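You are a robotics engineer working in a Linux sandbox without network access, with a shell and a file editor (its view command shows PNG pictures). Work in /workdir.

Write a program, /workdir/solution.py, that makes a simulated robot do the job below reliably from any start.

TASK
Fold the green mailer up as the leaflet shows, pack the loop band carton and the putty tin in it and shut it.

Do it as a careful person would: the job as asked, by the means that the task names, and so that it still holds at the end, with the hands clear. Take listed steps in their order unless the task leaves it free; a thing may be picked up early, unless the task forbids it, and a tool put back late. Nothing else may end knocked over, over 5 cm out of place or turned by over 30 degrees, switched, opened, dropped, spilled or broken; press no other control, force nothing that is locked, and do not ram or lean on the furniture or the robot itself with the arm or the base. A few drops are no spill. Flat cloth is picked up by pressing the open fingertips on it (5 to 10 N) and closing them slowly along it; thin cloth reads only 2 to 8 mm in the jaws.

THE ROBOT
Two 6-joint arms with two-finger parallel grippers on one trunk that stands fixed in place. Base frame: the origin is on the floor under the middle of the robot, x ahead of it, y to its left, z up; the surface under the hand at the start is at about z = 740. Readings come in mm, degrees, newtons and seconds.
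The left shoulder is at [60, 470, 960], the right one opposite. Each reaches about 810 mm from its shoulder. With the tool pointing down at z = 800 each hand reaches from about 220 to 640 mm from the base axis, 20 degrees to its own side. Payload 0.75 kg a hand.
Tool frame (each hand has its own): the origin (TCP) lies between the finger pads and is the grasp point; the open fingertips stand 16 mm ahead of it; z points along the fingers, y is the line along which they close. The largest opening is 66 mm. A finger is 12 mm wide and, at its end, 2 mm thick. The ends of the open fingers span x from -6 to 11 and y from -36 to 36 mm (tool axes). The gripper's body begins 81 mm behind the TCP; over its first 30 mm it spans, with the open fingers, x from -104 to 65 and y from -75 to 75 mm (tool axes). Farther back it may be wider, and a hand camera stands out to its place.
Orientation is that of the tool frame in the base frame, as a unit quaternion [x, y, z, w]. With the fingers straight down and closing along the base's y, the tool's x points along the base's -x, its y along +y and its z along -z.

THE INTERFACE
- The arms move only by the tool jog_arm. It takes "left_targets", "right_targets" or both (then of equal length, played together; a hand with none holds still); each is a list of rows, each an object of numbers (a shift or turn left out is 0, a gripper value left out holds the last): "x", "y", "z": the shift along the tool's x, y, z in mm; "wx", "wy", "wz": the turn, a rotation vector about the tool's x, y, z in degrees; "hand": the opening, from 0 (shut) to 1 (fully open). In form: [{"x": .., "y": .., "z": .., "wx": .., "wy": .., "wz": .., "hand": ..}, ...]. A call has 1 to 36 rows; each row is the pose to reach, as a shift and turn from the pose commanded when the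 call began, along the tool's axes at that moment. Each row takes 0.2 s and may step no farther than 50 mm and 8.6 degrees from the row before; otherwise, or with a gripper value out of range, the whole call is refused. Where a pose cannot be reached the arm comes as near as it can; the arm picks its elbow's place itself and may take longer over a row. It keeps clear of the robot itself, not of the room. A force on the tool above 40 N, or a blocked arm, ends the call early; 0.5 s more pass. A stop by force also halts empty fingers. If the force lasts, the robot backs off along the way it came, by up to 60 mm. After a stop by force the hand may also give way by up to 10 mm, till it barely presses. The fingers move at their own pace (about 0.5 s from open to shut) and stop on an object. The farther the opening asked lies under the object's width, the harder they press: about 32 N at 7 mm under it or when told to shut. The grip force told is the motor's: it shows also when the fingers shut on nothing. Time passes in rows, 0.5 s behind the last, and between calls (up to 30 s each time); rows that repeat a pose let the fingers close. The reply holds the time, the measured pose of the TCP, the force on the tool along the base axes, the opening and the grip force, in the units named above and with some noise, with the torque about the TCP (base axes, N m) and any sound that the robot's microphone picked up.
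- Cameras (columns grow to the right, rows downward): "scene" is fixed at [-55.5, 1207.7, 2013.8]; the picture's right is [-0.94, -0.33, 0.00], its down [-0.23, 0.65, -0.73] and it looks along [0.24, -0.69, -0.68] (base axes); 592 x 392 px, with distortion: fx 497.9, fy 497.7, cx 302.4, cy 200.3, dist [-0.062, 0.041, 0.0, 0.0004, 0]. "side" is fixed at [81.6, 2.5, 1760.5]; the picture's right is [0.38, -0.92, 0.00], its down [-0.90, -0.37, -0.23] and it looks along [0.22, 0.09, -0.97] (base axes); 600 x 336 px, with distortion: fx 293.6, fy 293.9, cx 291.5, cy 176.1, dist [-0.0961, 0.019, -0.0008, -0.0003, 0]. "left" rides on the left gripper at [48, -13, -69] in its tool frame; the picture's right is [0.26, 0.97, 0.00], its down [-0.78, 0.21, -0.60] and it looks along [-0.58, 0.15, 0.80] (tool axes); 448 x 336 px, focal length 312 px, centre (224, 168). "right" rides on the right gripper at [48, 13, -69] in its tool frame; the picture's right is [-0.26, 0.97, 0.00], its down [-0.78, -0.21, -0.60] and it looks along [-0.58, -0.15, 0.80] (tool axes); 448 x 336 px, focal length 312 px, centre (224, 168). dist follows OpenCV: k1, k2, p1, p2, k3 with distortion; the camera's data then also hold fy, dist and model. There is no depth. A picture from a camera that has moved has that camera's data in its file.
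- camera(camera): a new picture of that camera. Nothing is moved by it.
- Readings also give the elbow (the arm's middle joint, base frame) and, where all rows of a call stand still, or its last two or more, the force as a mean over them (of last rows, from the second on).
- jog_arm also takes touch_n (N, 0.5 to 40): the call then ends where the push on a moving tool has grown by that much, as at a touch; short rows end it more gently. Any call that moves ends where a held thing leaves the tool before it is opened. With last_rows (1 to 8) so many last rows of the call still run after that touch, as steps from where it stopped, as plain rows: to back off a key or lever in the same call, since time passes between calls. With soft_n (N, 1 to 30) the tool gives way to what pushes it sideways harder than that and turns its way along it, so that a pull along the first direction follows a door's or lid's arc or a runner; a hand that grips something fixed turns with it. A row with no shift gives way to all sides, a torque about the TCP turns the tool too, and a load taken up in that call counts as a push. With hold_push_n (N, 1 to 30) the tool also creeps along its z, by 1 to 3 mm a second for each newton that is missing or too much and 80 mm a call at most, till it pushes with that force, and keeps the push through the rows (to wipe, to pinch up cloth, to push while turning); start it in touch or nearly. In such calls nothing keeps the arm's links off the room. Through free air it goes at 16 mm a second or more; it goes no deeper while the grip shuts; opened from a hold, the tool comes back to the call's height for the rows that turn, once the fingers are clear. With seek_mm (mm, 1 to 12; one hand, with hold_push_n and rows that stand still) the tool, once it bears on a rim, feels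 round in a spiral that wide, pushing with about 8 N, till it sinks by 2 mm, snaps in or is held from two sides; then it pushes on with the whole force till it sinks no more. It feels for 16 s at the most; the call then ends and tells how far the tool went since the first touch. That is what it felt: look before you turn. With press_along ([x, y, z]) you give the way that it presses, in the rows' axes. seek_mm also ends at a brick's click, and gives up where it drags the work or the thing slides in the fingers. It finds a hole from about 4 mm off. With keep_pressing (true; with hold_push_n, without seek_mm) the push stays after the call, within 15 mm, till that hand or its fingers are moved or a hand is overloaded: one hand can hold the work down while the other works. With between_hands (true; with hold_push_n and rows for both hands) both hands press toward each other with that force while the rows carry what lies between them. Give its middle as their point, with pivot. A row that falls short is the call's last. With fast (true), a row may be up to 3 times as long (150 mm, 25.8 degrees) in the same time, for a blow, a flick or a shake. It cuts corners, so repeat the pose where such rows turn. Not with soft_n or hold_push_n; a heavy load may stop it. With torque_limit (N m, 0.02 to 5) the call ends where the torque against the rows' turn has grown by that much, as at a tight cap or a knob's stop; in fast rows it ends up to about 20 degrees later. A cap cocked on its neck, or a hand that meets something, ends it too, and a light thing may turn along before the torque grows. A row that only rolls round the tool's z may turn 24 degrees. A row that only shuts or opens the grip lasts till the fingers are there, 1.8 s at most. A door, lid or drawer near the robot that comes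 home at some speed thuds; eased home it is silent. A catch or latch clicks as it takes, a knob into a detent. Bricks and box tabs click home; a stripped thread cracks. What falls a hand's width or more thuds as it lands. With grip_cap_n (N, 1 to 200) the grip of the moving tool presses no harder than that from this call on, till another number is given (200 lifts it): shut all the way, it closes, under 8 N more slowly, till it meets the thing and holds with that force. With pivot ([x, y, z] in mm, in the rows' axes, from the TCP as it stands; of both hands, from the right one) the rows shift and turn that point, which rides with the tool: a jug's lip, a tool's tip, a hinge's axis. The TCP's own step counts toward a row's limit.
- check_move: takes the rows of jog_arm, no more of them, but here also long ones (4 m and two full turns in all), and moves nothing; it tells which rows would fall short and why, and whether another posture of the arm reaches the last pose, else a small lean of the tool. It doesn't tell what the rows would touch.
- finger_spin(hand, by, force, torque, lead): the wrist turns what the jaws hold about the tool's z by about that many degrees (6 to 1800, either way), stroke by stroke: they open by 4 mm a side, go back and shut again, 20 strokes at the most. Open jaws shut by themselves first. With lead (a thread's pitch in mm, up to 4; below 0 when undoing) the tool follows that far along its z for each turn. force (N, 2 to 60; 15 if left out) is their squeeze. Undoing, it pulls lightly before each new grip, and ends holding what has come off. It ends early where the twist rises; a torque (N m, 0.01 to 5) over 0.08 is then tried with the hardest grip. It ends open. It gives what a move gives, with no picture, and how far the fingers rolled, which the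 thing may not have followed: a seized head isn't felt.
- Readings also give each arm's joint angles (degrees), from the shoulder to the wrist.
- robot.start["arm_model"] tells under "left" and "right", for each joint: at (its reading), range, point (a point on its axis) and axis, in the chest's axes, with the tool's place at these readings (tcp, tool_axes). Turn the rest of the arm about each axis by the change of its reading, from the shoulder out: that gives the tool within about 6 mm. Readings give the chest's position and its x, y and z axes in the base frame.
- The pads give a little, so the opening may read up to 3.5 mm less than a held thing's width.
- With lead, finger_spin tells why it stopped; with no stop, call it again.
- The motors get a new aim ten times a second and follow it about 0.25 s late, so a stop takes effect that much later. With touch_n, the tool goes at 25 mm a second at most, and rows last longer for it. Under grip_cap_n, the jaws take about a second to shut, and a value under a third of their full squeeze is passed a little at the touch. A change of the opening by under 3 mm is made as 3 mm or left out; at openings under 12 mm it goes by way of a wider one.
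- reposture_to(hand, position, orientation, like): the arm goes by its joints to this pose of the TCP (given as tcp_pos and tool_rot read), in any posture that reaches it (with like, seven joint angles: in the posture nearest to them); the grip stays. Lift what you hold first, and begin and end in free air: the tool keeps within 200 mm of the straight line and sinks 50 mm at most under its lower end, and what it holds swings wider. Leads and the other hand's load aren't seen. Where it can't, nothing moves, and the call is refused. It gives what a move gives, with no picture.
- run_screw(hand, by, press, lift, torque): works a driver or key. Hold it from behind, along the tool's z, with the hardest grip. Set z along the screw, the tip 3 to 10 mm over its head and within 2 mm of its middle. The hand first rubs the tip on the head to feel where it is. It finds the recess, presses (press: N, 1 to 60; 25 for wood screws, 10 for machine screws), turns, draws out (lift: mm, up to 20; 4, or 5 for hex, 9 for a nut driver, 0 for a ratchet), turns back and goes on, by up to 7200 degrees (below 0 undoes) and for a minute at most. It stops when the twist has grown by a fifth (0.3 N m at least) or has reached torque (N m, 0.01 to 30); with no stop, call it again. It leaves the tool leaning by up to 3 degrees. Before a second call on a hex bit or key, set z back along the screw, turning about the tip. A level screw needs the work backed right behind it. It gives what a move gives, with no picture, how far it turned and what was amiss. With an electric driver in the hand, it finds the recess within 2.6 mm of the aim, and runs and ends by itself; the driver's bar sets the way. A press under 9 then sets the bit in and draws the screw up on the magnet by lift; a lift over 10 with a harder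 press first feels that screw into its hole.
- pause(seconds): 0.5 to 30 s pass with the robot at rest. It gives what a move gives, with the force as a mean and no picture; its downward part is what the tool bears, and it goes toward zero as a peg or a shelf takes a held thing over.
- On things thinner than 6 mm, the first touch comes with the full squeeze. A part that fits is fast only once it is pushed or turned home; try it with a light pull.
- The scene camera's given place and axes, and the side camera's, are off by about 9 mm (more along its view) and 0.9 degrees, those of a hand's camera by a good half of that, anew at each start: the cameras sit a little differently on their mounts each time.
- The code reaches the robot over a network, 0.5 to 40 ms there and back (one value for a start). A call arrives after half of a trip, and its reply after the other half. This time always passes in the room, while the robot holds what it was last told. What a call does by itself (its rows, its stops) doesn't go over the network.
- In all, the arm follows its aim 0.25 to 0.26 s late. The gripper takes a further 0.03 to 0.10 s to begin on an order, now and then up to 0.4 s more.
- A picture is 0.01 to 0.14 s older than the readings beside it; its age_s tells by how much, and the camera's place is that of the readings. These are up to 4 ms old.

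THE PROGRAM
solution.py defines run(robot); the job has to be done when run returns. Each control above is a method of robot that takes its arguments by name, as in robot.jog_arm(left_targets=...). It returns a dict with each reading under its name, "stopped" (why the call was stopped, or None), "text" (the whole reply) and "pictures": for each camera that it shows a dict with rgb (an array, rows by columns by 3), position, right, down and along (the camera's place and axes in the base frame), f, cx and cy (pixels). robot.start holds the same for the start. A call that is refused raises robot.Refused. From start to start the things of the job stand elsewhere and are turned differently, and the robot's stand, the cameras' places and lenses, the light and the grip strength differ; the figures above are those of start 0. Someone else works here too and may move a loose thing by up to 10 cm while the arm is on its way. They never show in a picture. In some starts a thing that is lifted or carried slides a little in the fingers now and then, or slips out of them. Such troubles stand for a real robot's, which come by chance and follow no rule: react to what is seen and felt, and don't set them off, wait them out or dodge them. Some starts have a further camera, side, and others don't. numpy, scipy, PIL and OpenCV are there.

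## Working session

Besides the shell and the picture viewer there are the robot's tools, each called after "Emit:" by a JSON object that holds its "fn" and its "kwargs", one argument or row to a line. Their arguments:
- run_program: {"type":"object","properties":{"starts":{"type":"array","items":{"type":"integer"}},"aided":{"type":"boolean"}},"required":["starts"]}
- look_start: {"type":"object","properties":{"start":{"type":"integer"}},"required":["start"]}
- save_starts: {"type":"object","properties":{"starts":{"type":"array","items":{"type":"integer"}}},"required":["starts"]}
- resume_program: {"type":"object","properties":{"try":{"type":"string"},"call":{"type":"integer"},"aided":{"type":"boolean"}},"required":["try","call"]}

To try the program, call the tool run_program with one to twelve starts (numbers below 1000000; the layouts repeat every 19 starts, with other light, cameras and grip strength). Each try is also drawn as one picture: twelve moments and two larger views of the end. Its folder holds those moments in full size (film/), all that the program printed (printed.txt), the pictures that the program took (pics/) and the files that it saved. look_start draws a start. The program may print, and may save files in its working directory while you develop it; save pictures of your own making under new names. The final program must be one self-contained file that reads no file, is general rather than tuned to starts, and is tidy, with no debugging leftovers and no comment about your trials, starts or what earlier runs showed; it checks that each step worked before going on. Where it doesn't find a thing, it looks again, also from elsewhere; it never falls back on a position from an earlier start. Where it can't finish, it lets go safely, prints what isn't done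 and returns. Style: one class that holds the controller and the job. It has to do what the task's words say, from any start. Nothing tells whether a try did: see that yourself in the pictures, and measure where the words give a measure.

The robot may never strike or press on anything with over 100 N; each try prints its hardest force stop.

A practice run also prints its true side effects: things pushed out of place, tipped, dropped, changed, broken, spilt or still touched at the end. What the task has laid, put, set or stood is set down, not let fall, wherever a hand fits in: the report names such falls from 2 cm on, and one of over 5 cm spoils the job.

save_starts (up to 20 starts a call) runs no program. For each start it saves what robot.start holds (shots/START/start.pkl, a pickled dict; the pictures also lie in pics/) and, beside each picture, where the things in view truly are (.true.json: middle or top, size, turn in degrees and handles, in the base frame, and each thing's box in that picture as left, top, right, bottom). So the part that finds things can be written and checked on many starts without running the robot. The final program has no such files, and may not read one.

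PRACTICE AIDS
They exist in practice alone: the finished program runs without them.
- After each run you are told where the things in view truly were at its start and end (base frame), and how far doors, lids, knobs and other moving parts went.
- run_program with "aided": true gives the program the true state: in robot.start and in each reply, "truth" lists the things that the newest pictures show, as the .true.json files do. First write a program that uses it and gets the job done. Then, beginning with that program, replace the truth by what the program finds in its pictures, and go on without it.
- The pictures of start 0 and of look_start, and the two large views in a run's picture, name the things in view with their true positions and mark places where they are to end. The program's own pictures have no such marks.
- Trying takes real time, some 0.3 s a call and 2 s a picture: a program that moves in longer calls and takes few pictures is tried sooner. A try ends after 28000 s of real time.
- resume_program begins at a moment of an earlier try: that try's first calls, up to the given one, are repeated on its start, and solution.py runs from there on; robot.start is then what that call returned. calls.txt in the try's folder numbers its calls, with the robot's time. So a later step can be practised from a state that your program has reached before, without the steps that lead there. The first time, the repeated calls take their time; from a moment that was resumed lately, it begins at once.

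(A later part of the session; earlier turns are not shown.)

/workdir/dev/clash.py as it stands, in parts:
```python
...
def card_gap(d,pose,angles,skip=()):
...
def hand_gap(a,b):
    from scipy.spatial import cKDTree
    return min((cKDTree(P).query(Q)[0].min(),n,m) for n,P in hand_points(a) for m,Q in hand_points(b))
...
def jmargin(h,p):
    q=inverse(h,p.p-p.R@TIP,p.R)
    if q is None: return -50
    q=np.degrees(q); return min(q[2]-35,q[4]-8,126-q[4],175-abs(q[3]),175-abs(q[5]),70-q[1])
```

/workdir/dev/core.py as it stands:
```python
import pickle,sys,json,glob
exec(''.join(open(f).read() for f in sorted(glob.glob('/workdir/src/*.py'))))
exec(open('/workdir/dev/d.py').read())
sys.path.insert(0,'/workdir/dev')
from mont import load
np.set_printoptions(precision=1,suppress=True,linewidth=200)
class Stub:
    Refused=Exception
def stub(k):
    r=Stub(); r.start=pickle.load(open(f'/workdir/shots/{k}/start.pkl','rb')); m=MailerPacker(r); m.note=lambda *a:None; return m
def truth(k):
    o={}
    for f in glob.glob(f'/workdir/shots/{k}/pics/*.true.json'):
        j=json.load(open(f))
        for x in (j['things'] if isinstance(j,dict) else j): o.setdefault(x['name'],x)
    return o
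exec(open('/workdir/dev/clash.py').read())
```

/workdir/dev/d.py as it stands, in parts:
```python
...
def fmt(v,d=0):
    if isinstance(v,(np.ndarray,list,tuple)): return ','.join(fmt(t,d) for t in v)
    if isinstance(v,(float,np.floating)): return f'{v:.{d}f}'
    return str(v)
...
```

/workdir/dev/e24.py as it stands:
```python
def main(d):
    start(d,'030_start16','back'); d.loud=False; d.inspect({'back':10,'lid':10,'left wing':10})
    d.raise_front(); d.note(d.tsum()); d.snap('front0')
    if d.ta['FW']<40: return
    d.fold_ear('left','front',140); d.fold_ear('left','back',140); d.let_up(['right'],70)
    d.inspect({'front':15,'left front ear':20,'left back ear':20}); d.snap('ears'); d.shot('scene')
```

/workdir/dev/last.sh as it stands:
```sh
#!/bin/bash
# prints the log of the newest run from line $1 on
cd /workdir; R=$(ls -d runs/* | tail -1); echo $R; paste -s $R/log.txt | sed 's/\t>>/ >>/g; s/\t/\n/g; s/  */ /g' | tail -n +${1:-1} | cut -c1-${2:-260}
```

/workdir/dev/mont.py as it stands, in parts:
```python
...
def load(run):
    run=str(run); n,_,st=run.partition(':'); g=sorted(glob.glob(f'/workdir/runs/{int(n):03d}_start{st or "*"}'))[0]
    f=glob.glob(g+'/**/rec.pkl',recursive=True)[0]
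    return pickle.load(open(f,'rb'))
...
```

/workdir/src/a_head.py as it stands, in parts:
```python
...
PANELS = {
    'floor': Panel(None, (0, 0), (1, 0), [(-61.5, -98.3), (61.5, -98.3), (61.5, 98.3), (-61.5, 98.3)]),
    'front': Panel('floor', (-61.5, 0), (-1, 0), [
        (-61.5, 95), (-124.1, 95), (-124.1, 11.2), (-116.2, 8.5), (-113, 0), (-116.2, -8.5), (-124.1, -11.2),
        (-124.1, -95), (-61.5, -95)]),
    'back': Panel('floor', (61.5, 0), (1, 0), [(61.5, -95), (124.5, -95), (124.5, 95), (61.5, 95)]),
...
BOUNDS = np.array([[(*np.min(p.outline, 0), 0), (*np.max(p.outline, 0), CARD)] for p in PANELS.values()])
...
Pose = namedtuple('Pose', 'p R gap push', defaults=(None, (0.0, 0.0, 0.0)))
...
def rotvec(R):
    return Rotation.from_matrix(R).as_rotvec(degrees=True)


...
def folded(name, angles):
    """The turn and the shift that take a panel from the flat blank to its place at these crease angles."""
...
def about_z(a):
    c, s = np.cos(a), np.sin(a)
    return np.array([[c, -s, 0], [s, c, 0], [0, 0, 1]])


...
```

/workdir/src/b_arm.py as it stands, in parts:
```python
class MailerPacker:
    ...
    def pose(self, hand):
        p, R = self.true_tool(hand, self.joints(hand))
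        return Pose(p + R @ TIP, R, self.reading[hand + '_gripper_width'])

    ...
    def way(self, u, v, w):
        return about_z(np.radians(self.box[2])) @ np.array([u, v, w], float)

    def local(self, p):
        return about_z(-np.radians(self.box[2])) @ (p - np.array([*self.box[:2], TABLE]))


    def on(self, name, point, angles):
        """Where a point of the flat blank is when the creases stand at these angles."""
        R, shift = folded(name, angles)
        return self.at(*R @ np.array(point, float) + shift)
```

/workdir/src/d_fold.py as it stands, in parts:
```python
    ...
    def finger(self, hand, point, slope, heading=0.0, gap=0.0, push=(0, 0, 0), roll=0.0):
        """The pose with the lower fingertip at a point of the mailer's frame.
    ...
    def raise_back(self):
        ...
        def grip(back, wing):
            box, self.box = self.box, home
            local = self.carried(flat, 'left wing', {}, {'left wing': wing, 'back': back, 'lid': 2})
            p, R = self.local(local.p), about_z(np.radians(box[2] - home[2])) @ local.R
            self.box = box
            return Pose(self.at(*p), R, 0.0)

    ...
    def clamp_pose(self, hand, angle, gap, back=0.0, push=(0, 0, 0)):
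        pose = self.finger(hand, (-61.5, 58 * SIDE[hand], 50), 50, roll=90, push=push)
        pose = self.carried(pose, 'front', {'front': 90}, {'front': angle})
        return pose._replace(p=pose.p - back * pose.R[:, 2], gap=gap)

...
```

```bash
cd /workdir; bash dev/last.sh 1 200; python3 dev/mont.py 39 cam=left c=4 s=0.7
```

```text
runs/039_start16
137 clamped @396,2,742 y-4 t0 BW:73.8 FW:87.3 LBE:78.4 LFE:89.5 LLW:13.3
144 chink 5.00 @397,2,742 y-4 t0 BW:73.8 FW:87.5 LBE:78.3 LFE:89.5
147 pry 3.74 0.31,-2.30,0.22 @397,2,742 y-4 t0 BW:73.8 FW:87.5 LBE:78.3 LFE:89.5 LIW:9 LLW:13.3 LOW:48.2 LWT:9.9
148 pried @397,2,742 y-4 t0 BW:73.8 FW:87.5 LBE:78.3 LFE:89.5 LLW:13.3 LOW:19.7
150 roll 4,8,45,0,0,0 @397,2,742 y-4 t0 BW:73.8 FW:87.5 LBE:78.3 LFE:89.5 LOW:14.7
152 roll 15,18,45,0,0,1 @397,2,742 y-4 t0 BW:73.8 FW:87.5 LBE:78.3 LFE:89.5 LOW:24.5
154 roll 30,28,48,0,0,1 @397,2,741 y-4 t0 BW:73.8 FW:87.5 LBE:78.3 LFE:89.5 LIW:6.4 LLW:13.3 LOW:37.8 LWT:6.8
156 roll 50,38,62,0,0,1.50 @397,2,741 y-4 t0 BW:73.8 FW:87.5 LBE:78.3 LFE:89.5 LIW:11.1 LLW:13.3 LOW:56.2 LWT:15.5
158 roll 68,50,78,12,0,2 @397,2,742 y-4 t1 FW:88.3 L:5.5 LBE:86.7 LFE:89.5 LIW:7.1 LLW:13.3 LOW:82.3 LWT:11.6
160 roll 82,65,86,26,0,2 @397,2,741 y-4 t0 BW:70.5 FW:87.5 L:5.5 LBE:94.8 LFE:90.1 LIW:12.3 LLW:13.3 LOW:90.4 LWT:35.3
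162 roll 89,80,90,30,0,2.50 @397,2,741 y-4 t0 BW:70.6 FW:87.5 L:5.5 LBE:98.7 LFE:91.7 LIW:28.6 LLW:13.3 LOW:90.5 LWT:51.3
164 roll 89,80,90,30,56,2.50 @398,2,741 y-4 t0 BW:70.9 FW:87.5 L:5.5 LBE:87.6 LFE:89.5 LIW:31.1 LLW:13.3 LOW:84.9 LWT:53.7
166 roll 90,105,90,30,52,3 @398,2,741 y-4 t0 BW:71.1 FW:87.5 L:5.5 LBE:92.1 LFE:89.5 LIW:75.1 LLW:13.3 LOW:89.2 LWT:35.2
168 roll 90,130,90,30,36,3 @398,1,741 y-5 t0 BW:71.4 FW:87 L:5.5 LBE:93.6 LFE:110.5 LIW:94.1 LLW:13.3 LOW:91 LWT:25.7
170 roll 90,155,90,30,22,2 @400,0,741 y-5 t0 BW:71.6 FW:87 L:5.5 LBE:92.3 LFE:106.8 LIW:105.3 LLW:13.3 LOW:90.9 LWT:17.8
172 roll 90,180,90,30,10,0 @400,0,741 y-5 t0 BW:71.9 FW:87.2 L:5.5 LBE:91.2 LFE:92.5 LIW:107.7 LLW:13.3 LOW:90.4 LWT:16.6
174 pinched @400,0,741 y-5 t0 BW:72.4 FW:87.2 L:5.5 LBE:91.1 LFE:91.1 LIW:109.1 LLW:13.3 LOW:90.4 LWT:16.8
177 (90, 180) l -45,95,95 e 3.6,-2.8,-2.3 F 1,-0,-1 g30 @394,6,742 y-1 t0 BW:72.4 FW:86.9 LBE:78.8 LFE:89.5 LIW:66.4 LLW:13.3 LOW:61.9 LWT:28.2
182 LOC 403.03,14.07,-1.72 vs 397.00,10.00,-2.00 share 0.77 FW=80.4~0.3(81.4) BW=71.6~0.8(72.3) L=7.1~1.5(5.7) LFE=90.7~3.4(89.5) LBE=89.6~3.9(78.4) LOW=87.4~1.7(51.0) LWT=89.9~4.0(26.4) LIW=89.9~4.0(
(940, 1256, 3)
```

View /workdir/dev/a.png

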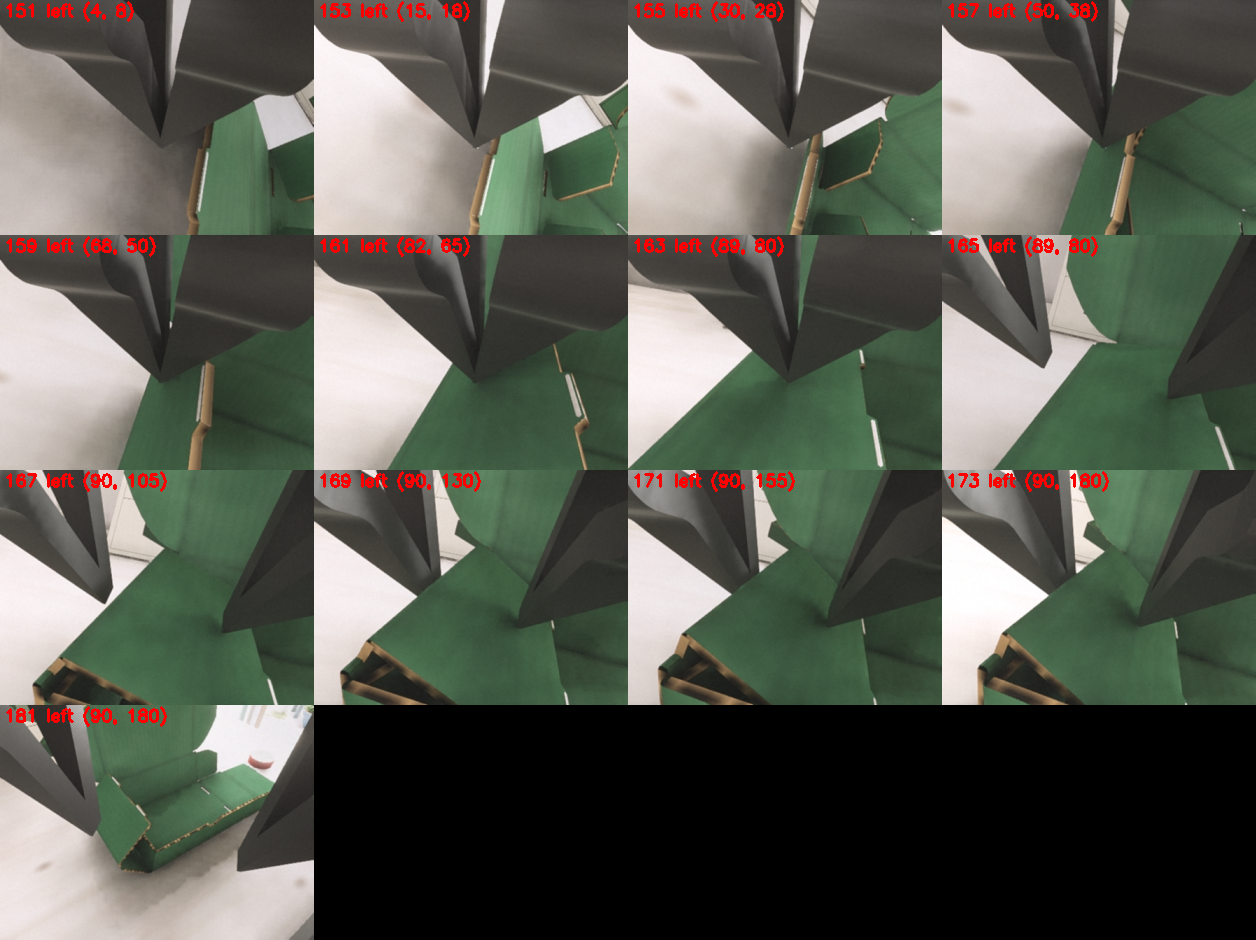

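```bash
cd /workdir; cat > dev/rd.py <<'EOF'
exec(open('/workdir/dev/core.py').read())
rec=load(sys.argv[1]); a,b=map(int,sys.argv[2].split('-')); h=sys.argv[3]; d=stub(16)
for r in rec:
    if a<=r['n']<=b and 'aim' in r:
        d.reading=r['reply']; d.errors=r['errors']; d.box=r['box']; p=d.pose(h); A=Pose(*r['aim'][h]); B=about_z(-np.radians(d.box[2]))
        print(r['n'],'aim',fmt(d.local(A.p)),'g',fmt(A.gap),'push',fmt(B@A.push,1),'err',fmt(B@(p.p-A.p),1),'rot',fmt(B@rotvec(p.R@A.R.T),1),'F',fmt(B@r['reply'][h+'_ft_force']),'gap',p.gap,r['reply'][h+'_finger_force'],(r['reply']['stopped'] or '')[:50],[l[:80] for l in r['reply']['text'].split('\n') if 'sound' in l or 'heard' in l])
EOF
python3 dev/rd.py 39 156-178 left; python3 dev/mont.py 39 169 173 cam=left c=2 s=1.5
```

```text
156 aim -5,144,94 g 0 push 0.0,-1.5,0.1 err 2.8,-0.6,4.7 rot -0.6,-0.6,0.1 F -3,3,-0 gap 0.0 25.7  []
158 aim -5,105,101 g 0 push 0.0,-1.8,-0.9 err 1.8,-1.1,1.3 rot -0.2,-0.0,0.1 F -7,8,1 gap 0.0 25.4  []
160 aim -5,73,92 g 0 push -0.0,-1.1,-1.7 err 3.7,4.6,-1.4 rot 0.4,0.5,0.5 F -8,13,3 gap 0.0 25.3  []
162 aim -5,58,79 g 0 push -0.0,-0.5,-2.5 err 5.1,6.5,-0.3 rot 0.3,0.1,0.7 F -7,13,4 gap 0.0 25.5  []
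164 aim -5,86,79 g 56 push -0.0,-0.5,-2.5 err 0.9,-3.0,3.0 rot -0.8,-0.1,0.2 F 9,-13,-2 gap 56.3 0.1  []
166 aim -5,81,60 g 52 push 0.0,0.8,-2.9 err 0.6,0.1,-0.5 rot 0.3,0.2,0.1 F -7,9,7 gap 53.1 0.1  []
168 aim -5,80,44 g 36 push 0.0,1.9,-2.3 err 4.8,0.3,11.1 rot -0.1,-0.7,0.2 F -11,13,22 gap 37.4 5.3  []
170 aim -5,85,32 g 22 push 0.0,1.8,-0.8 err 8.0,-4.5,22.3 rot -0.7,-1.7,-0.1 F -9,3,33 gap 33.0 33.0  []
172 aim -5,95,26 g 10 push 0.0,0.0,0.0 err 7.8,-12.5,28.6 rot -2.7,-2.3,0.2 F -1,-3,18 gap 30.4 27.0  []
174 aim -5,95,26 g 0 push 0.0,0.0,0.0 err 7.9,-11.7,28.7 rot -2.6,-2.3,0.3 F -2,0,18 gap 29.2 29.1  []
175 aim -5,95,26 g 30 push 0.0,0.0,0.0 err 5.6,-12.5,24.3 rot -2.6,-2.2,0.1 F 2,-6,13 gap 33.6 27.6  []
177 aim -41,92,93 g 30 push 0.0,0.0,0.0 err 0.1,0.0,0.1 rot 0.0,-0.0,0.0 F 1,-0,-1 gap 29.6 0.1  []
178 aim -41,92,93 g 30 push 0.0,0.0,0.0 err 0.3,-0.1,0.3 rot -0.1,-0.1,-0.0 F 1,-1,-1 gap 29.8 0.6  []
(504, 1344, 3)
```

View /workdir/dev/a.png

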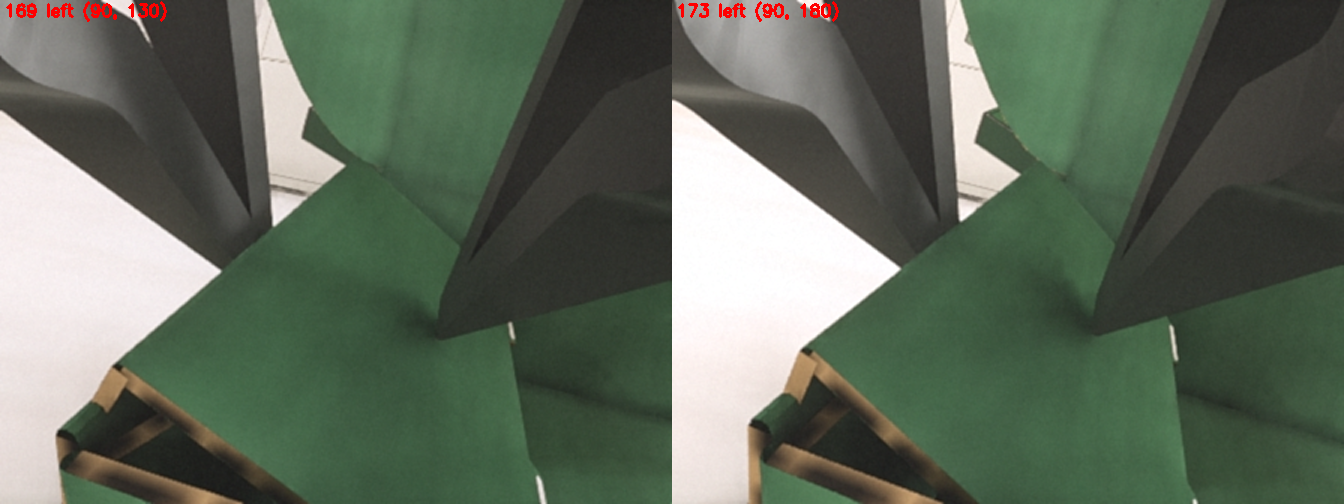

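```bash
cd /workdir; cat > dev/t9.py <<'EOF'
exec(open('/workdir/dev/core.py').read())
def slab(name,A,step=.7):
    o=np.array(PANELS[name].outline,float); lo,hi=o.min(0),o.max(0)
    P=np.vstack([a+(b-a)*np.linspace(0,1,int(np.linalg.norm(b-a)/step)+2)[:,None] for a,b in zip(o,np.roll(o,-1,0))])
    P=np.vstack([np.column_stack([P,np.full(len(P),w)]) for w in (0,1.5,3)]); R,s=folded(name,A); return P@R.T+s
def dist(P,name,A):
    R,s=folded(name,A); q=(P-s)@R; k=list(PANELS).index(name); c=np.abs(q-BOUNDS[k].mean(0))-(BOUNDS[k,1]-BOUNDS[k,0])/2
    dd=np.linalg.norm(np.maximum(c,0),axis=1)+np.minimum(c.max(1),0); i=dd.argmin(); return '%.1f@%s'%(dd[i],fmt(P[i]))
for n,bw,fw,lbe,lfe,li,lo,lt in ((160,70.5,87.5,94.8,90.1,12.3,90.4,35.3),(162,70.6,87.5,98.7,91.7,28.6,90.5,51.3),(164,70.9,87.5,87.6,89.5,31.1,84.9,53.7),(166,71.1,87.5,92.1,89.5,75.1,89.2,35.2),(168,71.4,87,93.6,110.5,94.1,91,25.7),(170,71.6,87,92.3,106.8,105.3,90.9,17.8),(174,72.4,87.2,91.1,91.1,109.1,90.4,16.8)):
    A={'back':bw,'front':fw,'left back ear':lbe,'left front ear':lfe,'left lining':li,'left wall':lo,'left rim':lt}
    print(n,[(e[5],t[5:8],dist(slab(e,A),t,A)) for e in ('left back ear','left front ear') for t in ('left wall','left rim','left lining')])
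EOF
python3 dev/t9.py | sed "s/[',]/ /g; s/  */ /g"
```

```text
160 [( b wal 0.3@63 96 5 ) ( b rim 0.1@51 94 67 ) ( b lin 1.7@51 92 67 ) ( f wal -0.1@-62 96 62 ) ( f rim 1.7@-59 96 62 ) ( f lin 7.1@-59 93 62 )]
162 [( b wal 0.3@62 96 5 ) ( b rim 0.1@51 92 67 ) ( b lin 0.1@51 92 67 ) ( f wal -0.2@-62 96 62 ) ( f rim 1.5@-59 96 62 ) ( f lin 5.5@-58 93 62 )]
164 [( b wal -0.1@12 99 22 ) ( b rim 0.3@50 98 67 ) ( b lin 0.2@50 98 67 ) ( f wal 0.3@-8 97 7 ) ( f rim 5.1@-59 97 62 ) ( f lin 5.7@-59 97 62 )]
166 [( b wal 0.3@63 96 5 ) ( b rim 0.1@50 95 67 ) ( b lin 0.3@50 92 67 ) ( f wal -0.1@-8 97 7 ) ( f rim 2.2@-59 97 62 ) ( f lin 5.7@-59 94 62 )]
168 [( b wal 0.2@63 96 5 ) ( b rim -0.3@50 94 67 ) ( b lin 0.2@50 91 67 ) ( f wal -0.1@-62 96 30 ) ( f rim 2.4@-59 94 62 ) ( f lin 0.4@-35 82 61 )]
170 [( b wal 0.1@62 96 64 ) ( b rim -0.4@49 95 67 ) ( b lin 0.1@50 92 67 ) ( f wal -0.1@-63 96 29 ) ( f rim 2.3@-59 95 62 ) ( f lin 0.3@-34 84 62 )]
174 [( b wal 0.2@62 96 64 ) ( b rim -0.3@49 96 67 ) ( b lin 0.1@49 93 67 ) ( f wal -0.1@-62 96 62 ) ( f rim 2.1@-58 96 62 ) ( f lin 4.4@-58 93 62 )]
```

```bash
cd /workdir
cat > dev/t9.py <<'EOF'
exec(open('/workdir/dev/core.py').read())
import itertools
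d=stub(16); d.box=np.array([410.,0,0]); hand='left'; side=1
def pusher(end,bend,slope,heading,w,A):
    name=f'left {end} ear'; outward=1 if end=='back' else -1
    angles={**A,name:bend}; R=folded(name,angles)[0]
    pose=d.finger(hand,(0,0,0),slope,heading); normal=d.way(*R[:,2]); reach=5*abs(normal@pose.R[:,0])+2*abs(normal@pose.R[:,1])
    return pose._replace(p=d.on(name,((60+w)*outward,138,-reach),angles)),angles
cl=d.clamp_pose('right',87,0)
for end,other in (('back',0),('back',92),('front',0),('front',92)):
  A={'back':90,'lid':-1,'front':87,'left wing':-3,f"left {'front' if end=='back' else 'back'} ear":other}; print(end,other)
  for bend in (0,30,60,90,120,150):
    res=[]
    for s,h in itertools.product((42,47,52,58,64),(-20,-10,0,10,20,30,40,50)):
        p,an=pusher(end,bend,s,h,16,A); j=jmargin('left',p)
        if j<8: continue
        g=card_gap(d,p,an,(f'left {end} ear','table','floor','left wall'))[0]
        res.append((min(g[0],hand_gap(p,cl)[0]),s,h,g[1][:4]+'/'+g[2].replace('left ','')))
    print('  ',bend,' '.join('%d:(%d,%d,%s)'%r for r in sorted(res,reverse=True)[:4]))
EOF
python3 dev/t9.py
```

```text
back 0
   0 19:(42,-20,fing/rim) 18:(42,-10,fing/rim) 18:(42,0,fing/rim) 18:(42,10,rail/wing)
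   30 18:(42,10,fing/rim) 18:(42,20,fing/rim) 18:(42,30,fing/rim) 17:(47,30,rail/wing)
   60 16:(42,10,rail/wing) 16:(47,20,rail/wing) 15:(42,20,cam/front ear) 13:(47,10,rail/wing)
   90 18:(42,0,hous/wing) 12:(42,-10,rail/wing) 11:(47,10,cam/front ear) 10:(52,10,hous/wing)
   120 7:(42,10,hous/wing) 4:(52,-10,moto/wing) 4:(47,-10,moto/wing) 4:(42,-10,moto/wing)
   150 3:(42,20,hous/wing) 0:(42,0,rail/lid) 0:(47,0,rail/lid) 0:(52,0,rail/lid)
back 92
   0 19:(42,-20,fing/rim) 18:(42,-10,fing/rim) 18:(42,0,fing/rim) 18:(42,10,rail/wing)
   30 18:(42,10,fing/rim) 18:(42,20,fing/rim) 18:(42,40,fing/rim) 18:(42,30,fing/rim)
   60 22:(42,20,rail/lining) 22:(42,40,rail/lining) 22:(42,30,rail/lining) 20:(47,30,rail/wing)
   90 18:(42,0,hous/wing) 17:(42,10,fing/front ear) 17:(47,10,fing/front ear) 16:(42,20,fing/front ear)
   120 9:(42,20,fing/front ear) 7:(47,20,hous/wing) 7:(42,10,hous/wing) 4:(52,-10,moto/wing)
   150 3:(42,20,hous/wing) 0:(42,0,rail/lid) 0:(47,0,rail/lid) 0:(52,0,rail/lid)
front 0
   0 26:(52,50,fing/rim) 25:(47,50,fing/rim) 25:(64,0,fing/rim) 24:(64,10,fing/rim)
   30 26:(64,10,fing/rim) 26:(64,20,fing/rim) 25:(58,0,fing/rim) 24:(58,10,fing/rim)
   60 33:(58,20,fing/rim) 31:(64,20,hous/wing) 30:(52,10,fing/rim) 30:(52,20,fing/rim)
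   90 31:(47,20,fing/front) 31:(52,20,fing/front) 28:(47,30,fing/front) 26:(64,30,hous/wing)
   120 20:(47,20,fing/front) 20:(42,20,fing/front) 15:(52,20,hous/wing) 15:(42,30,fing/front)
   150 4:(42,0,hous/wing) 4:(47,0,hous/wing) 3:(52,0,hous/wing) 3:(58,0,hous/wing)
front 92
   0 26:(52,50,fing/rim) 25:(47,50,fing/rim) 25:(64,0,fing/rim) 24:(64,10,fing/rim)
   30 26:(64,10,fing/rim) 26:(64,20,fing/rim) 25:(58,0,fing/rim) 24:(58,10,fing/rim)
   60 33:(58,20,fing/rim) 31:(64,20,hous/wing) 30:(52,10,fing/rim) 30:(52,20,fing/rim)
   90 24:(42,30,fing/back ear) 23:(47,30,fing/back ear) 21:(42,20,fing/back ear) 20:(42,50,fing/front)
   120 17:(42,20,fing/back ear) 17:(47,20,fing/back ear) 15:(52,20,hous/wing) 15:(42,30,fing/front)
   150 4:(42,0,hous/wing) 4:(47,0,hous/wing) 3:(52,0,hous/wing) 3:(58,0,hous/wing)
```

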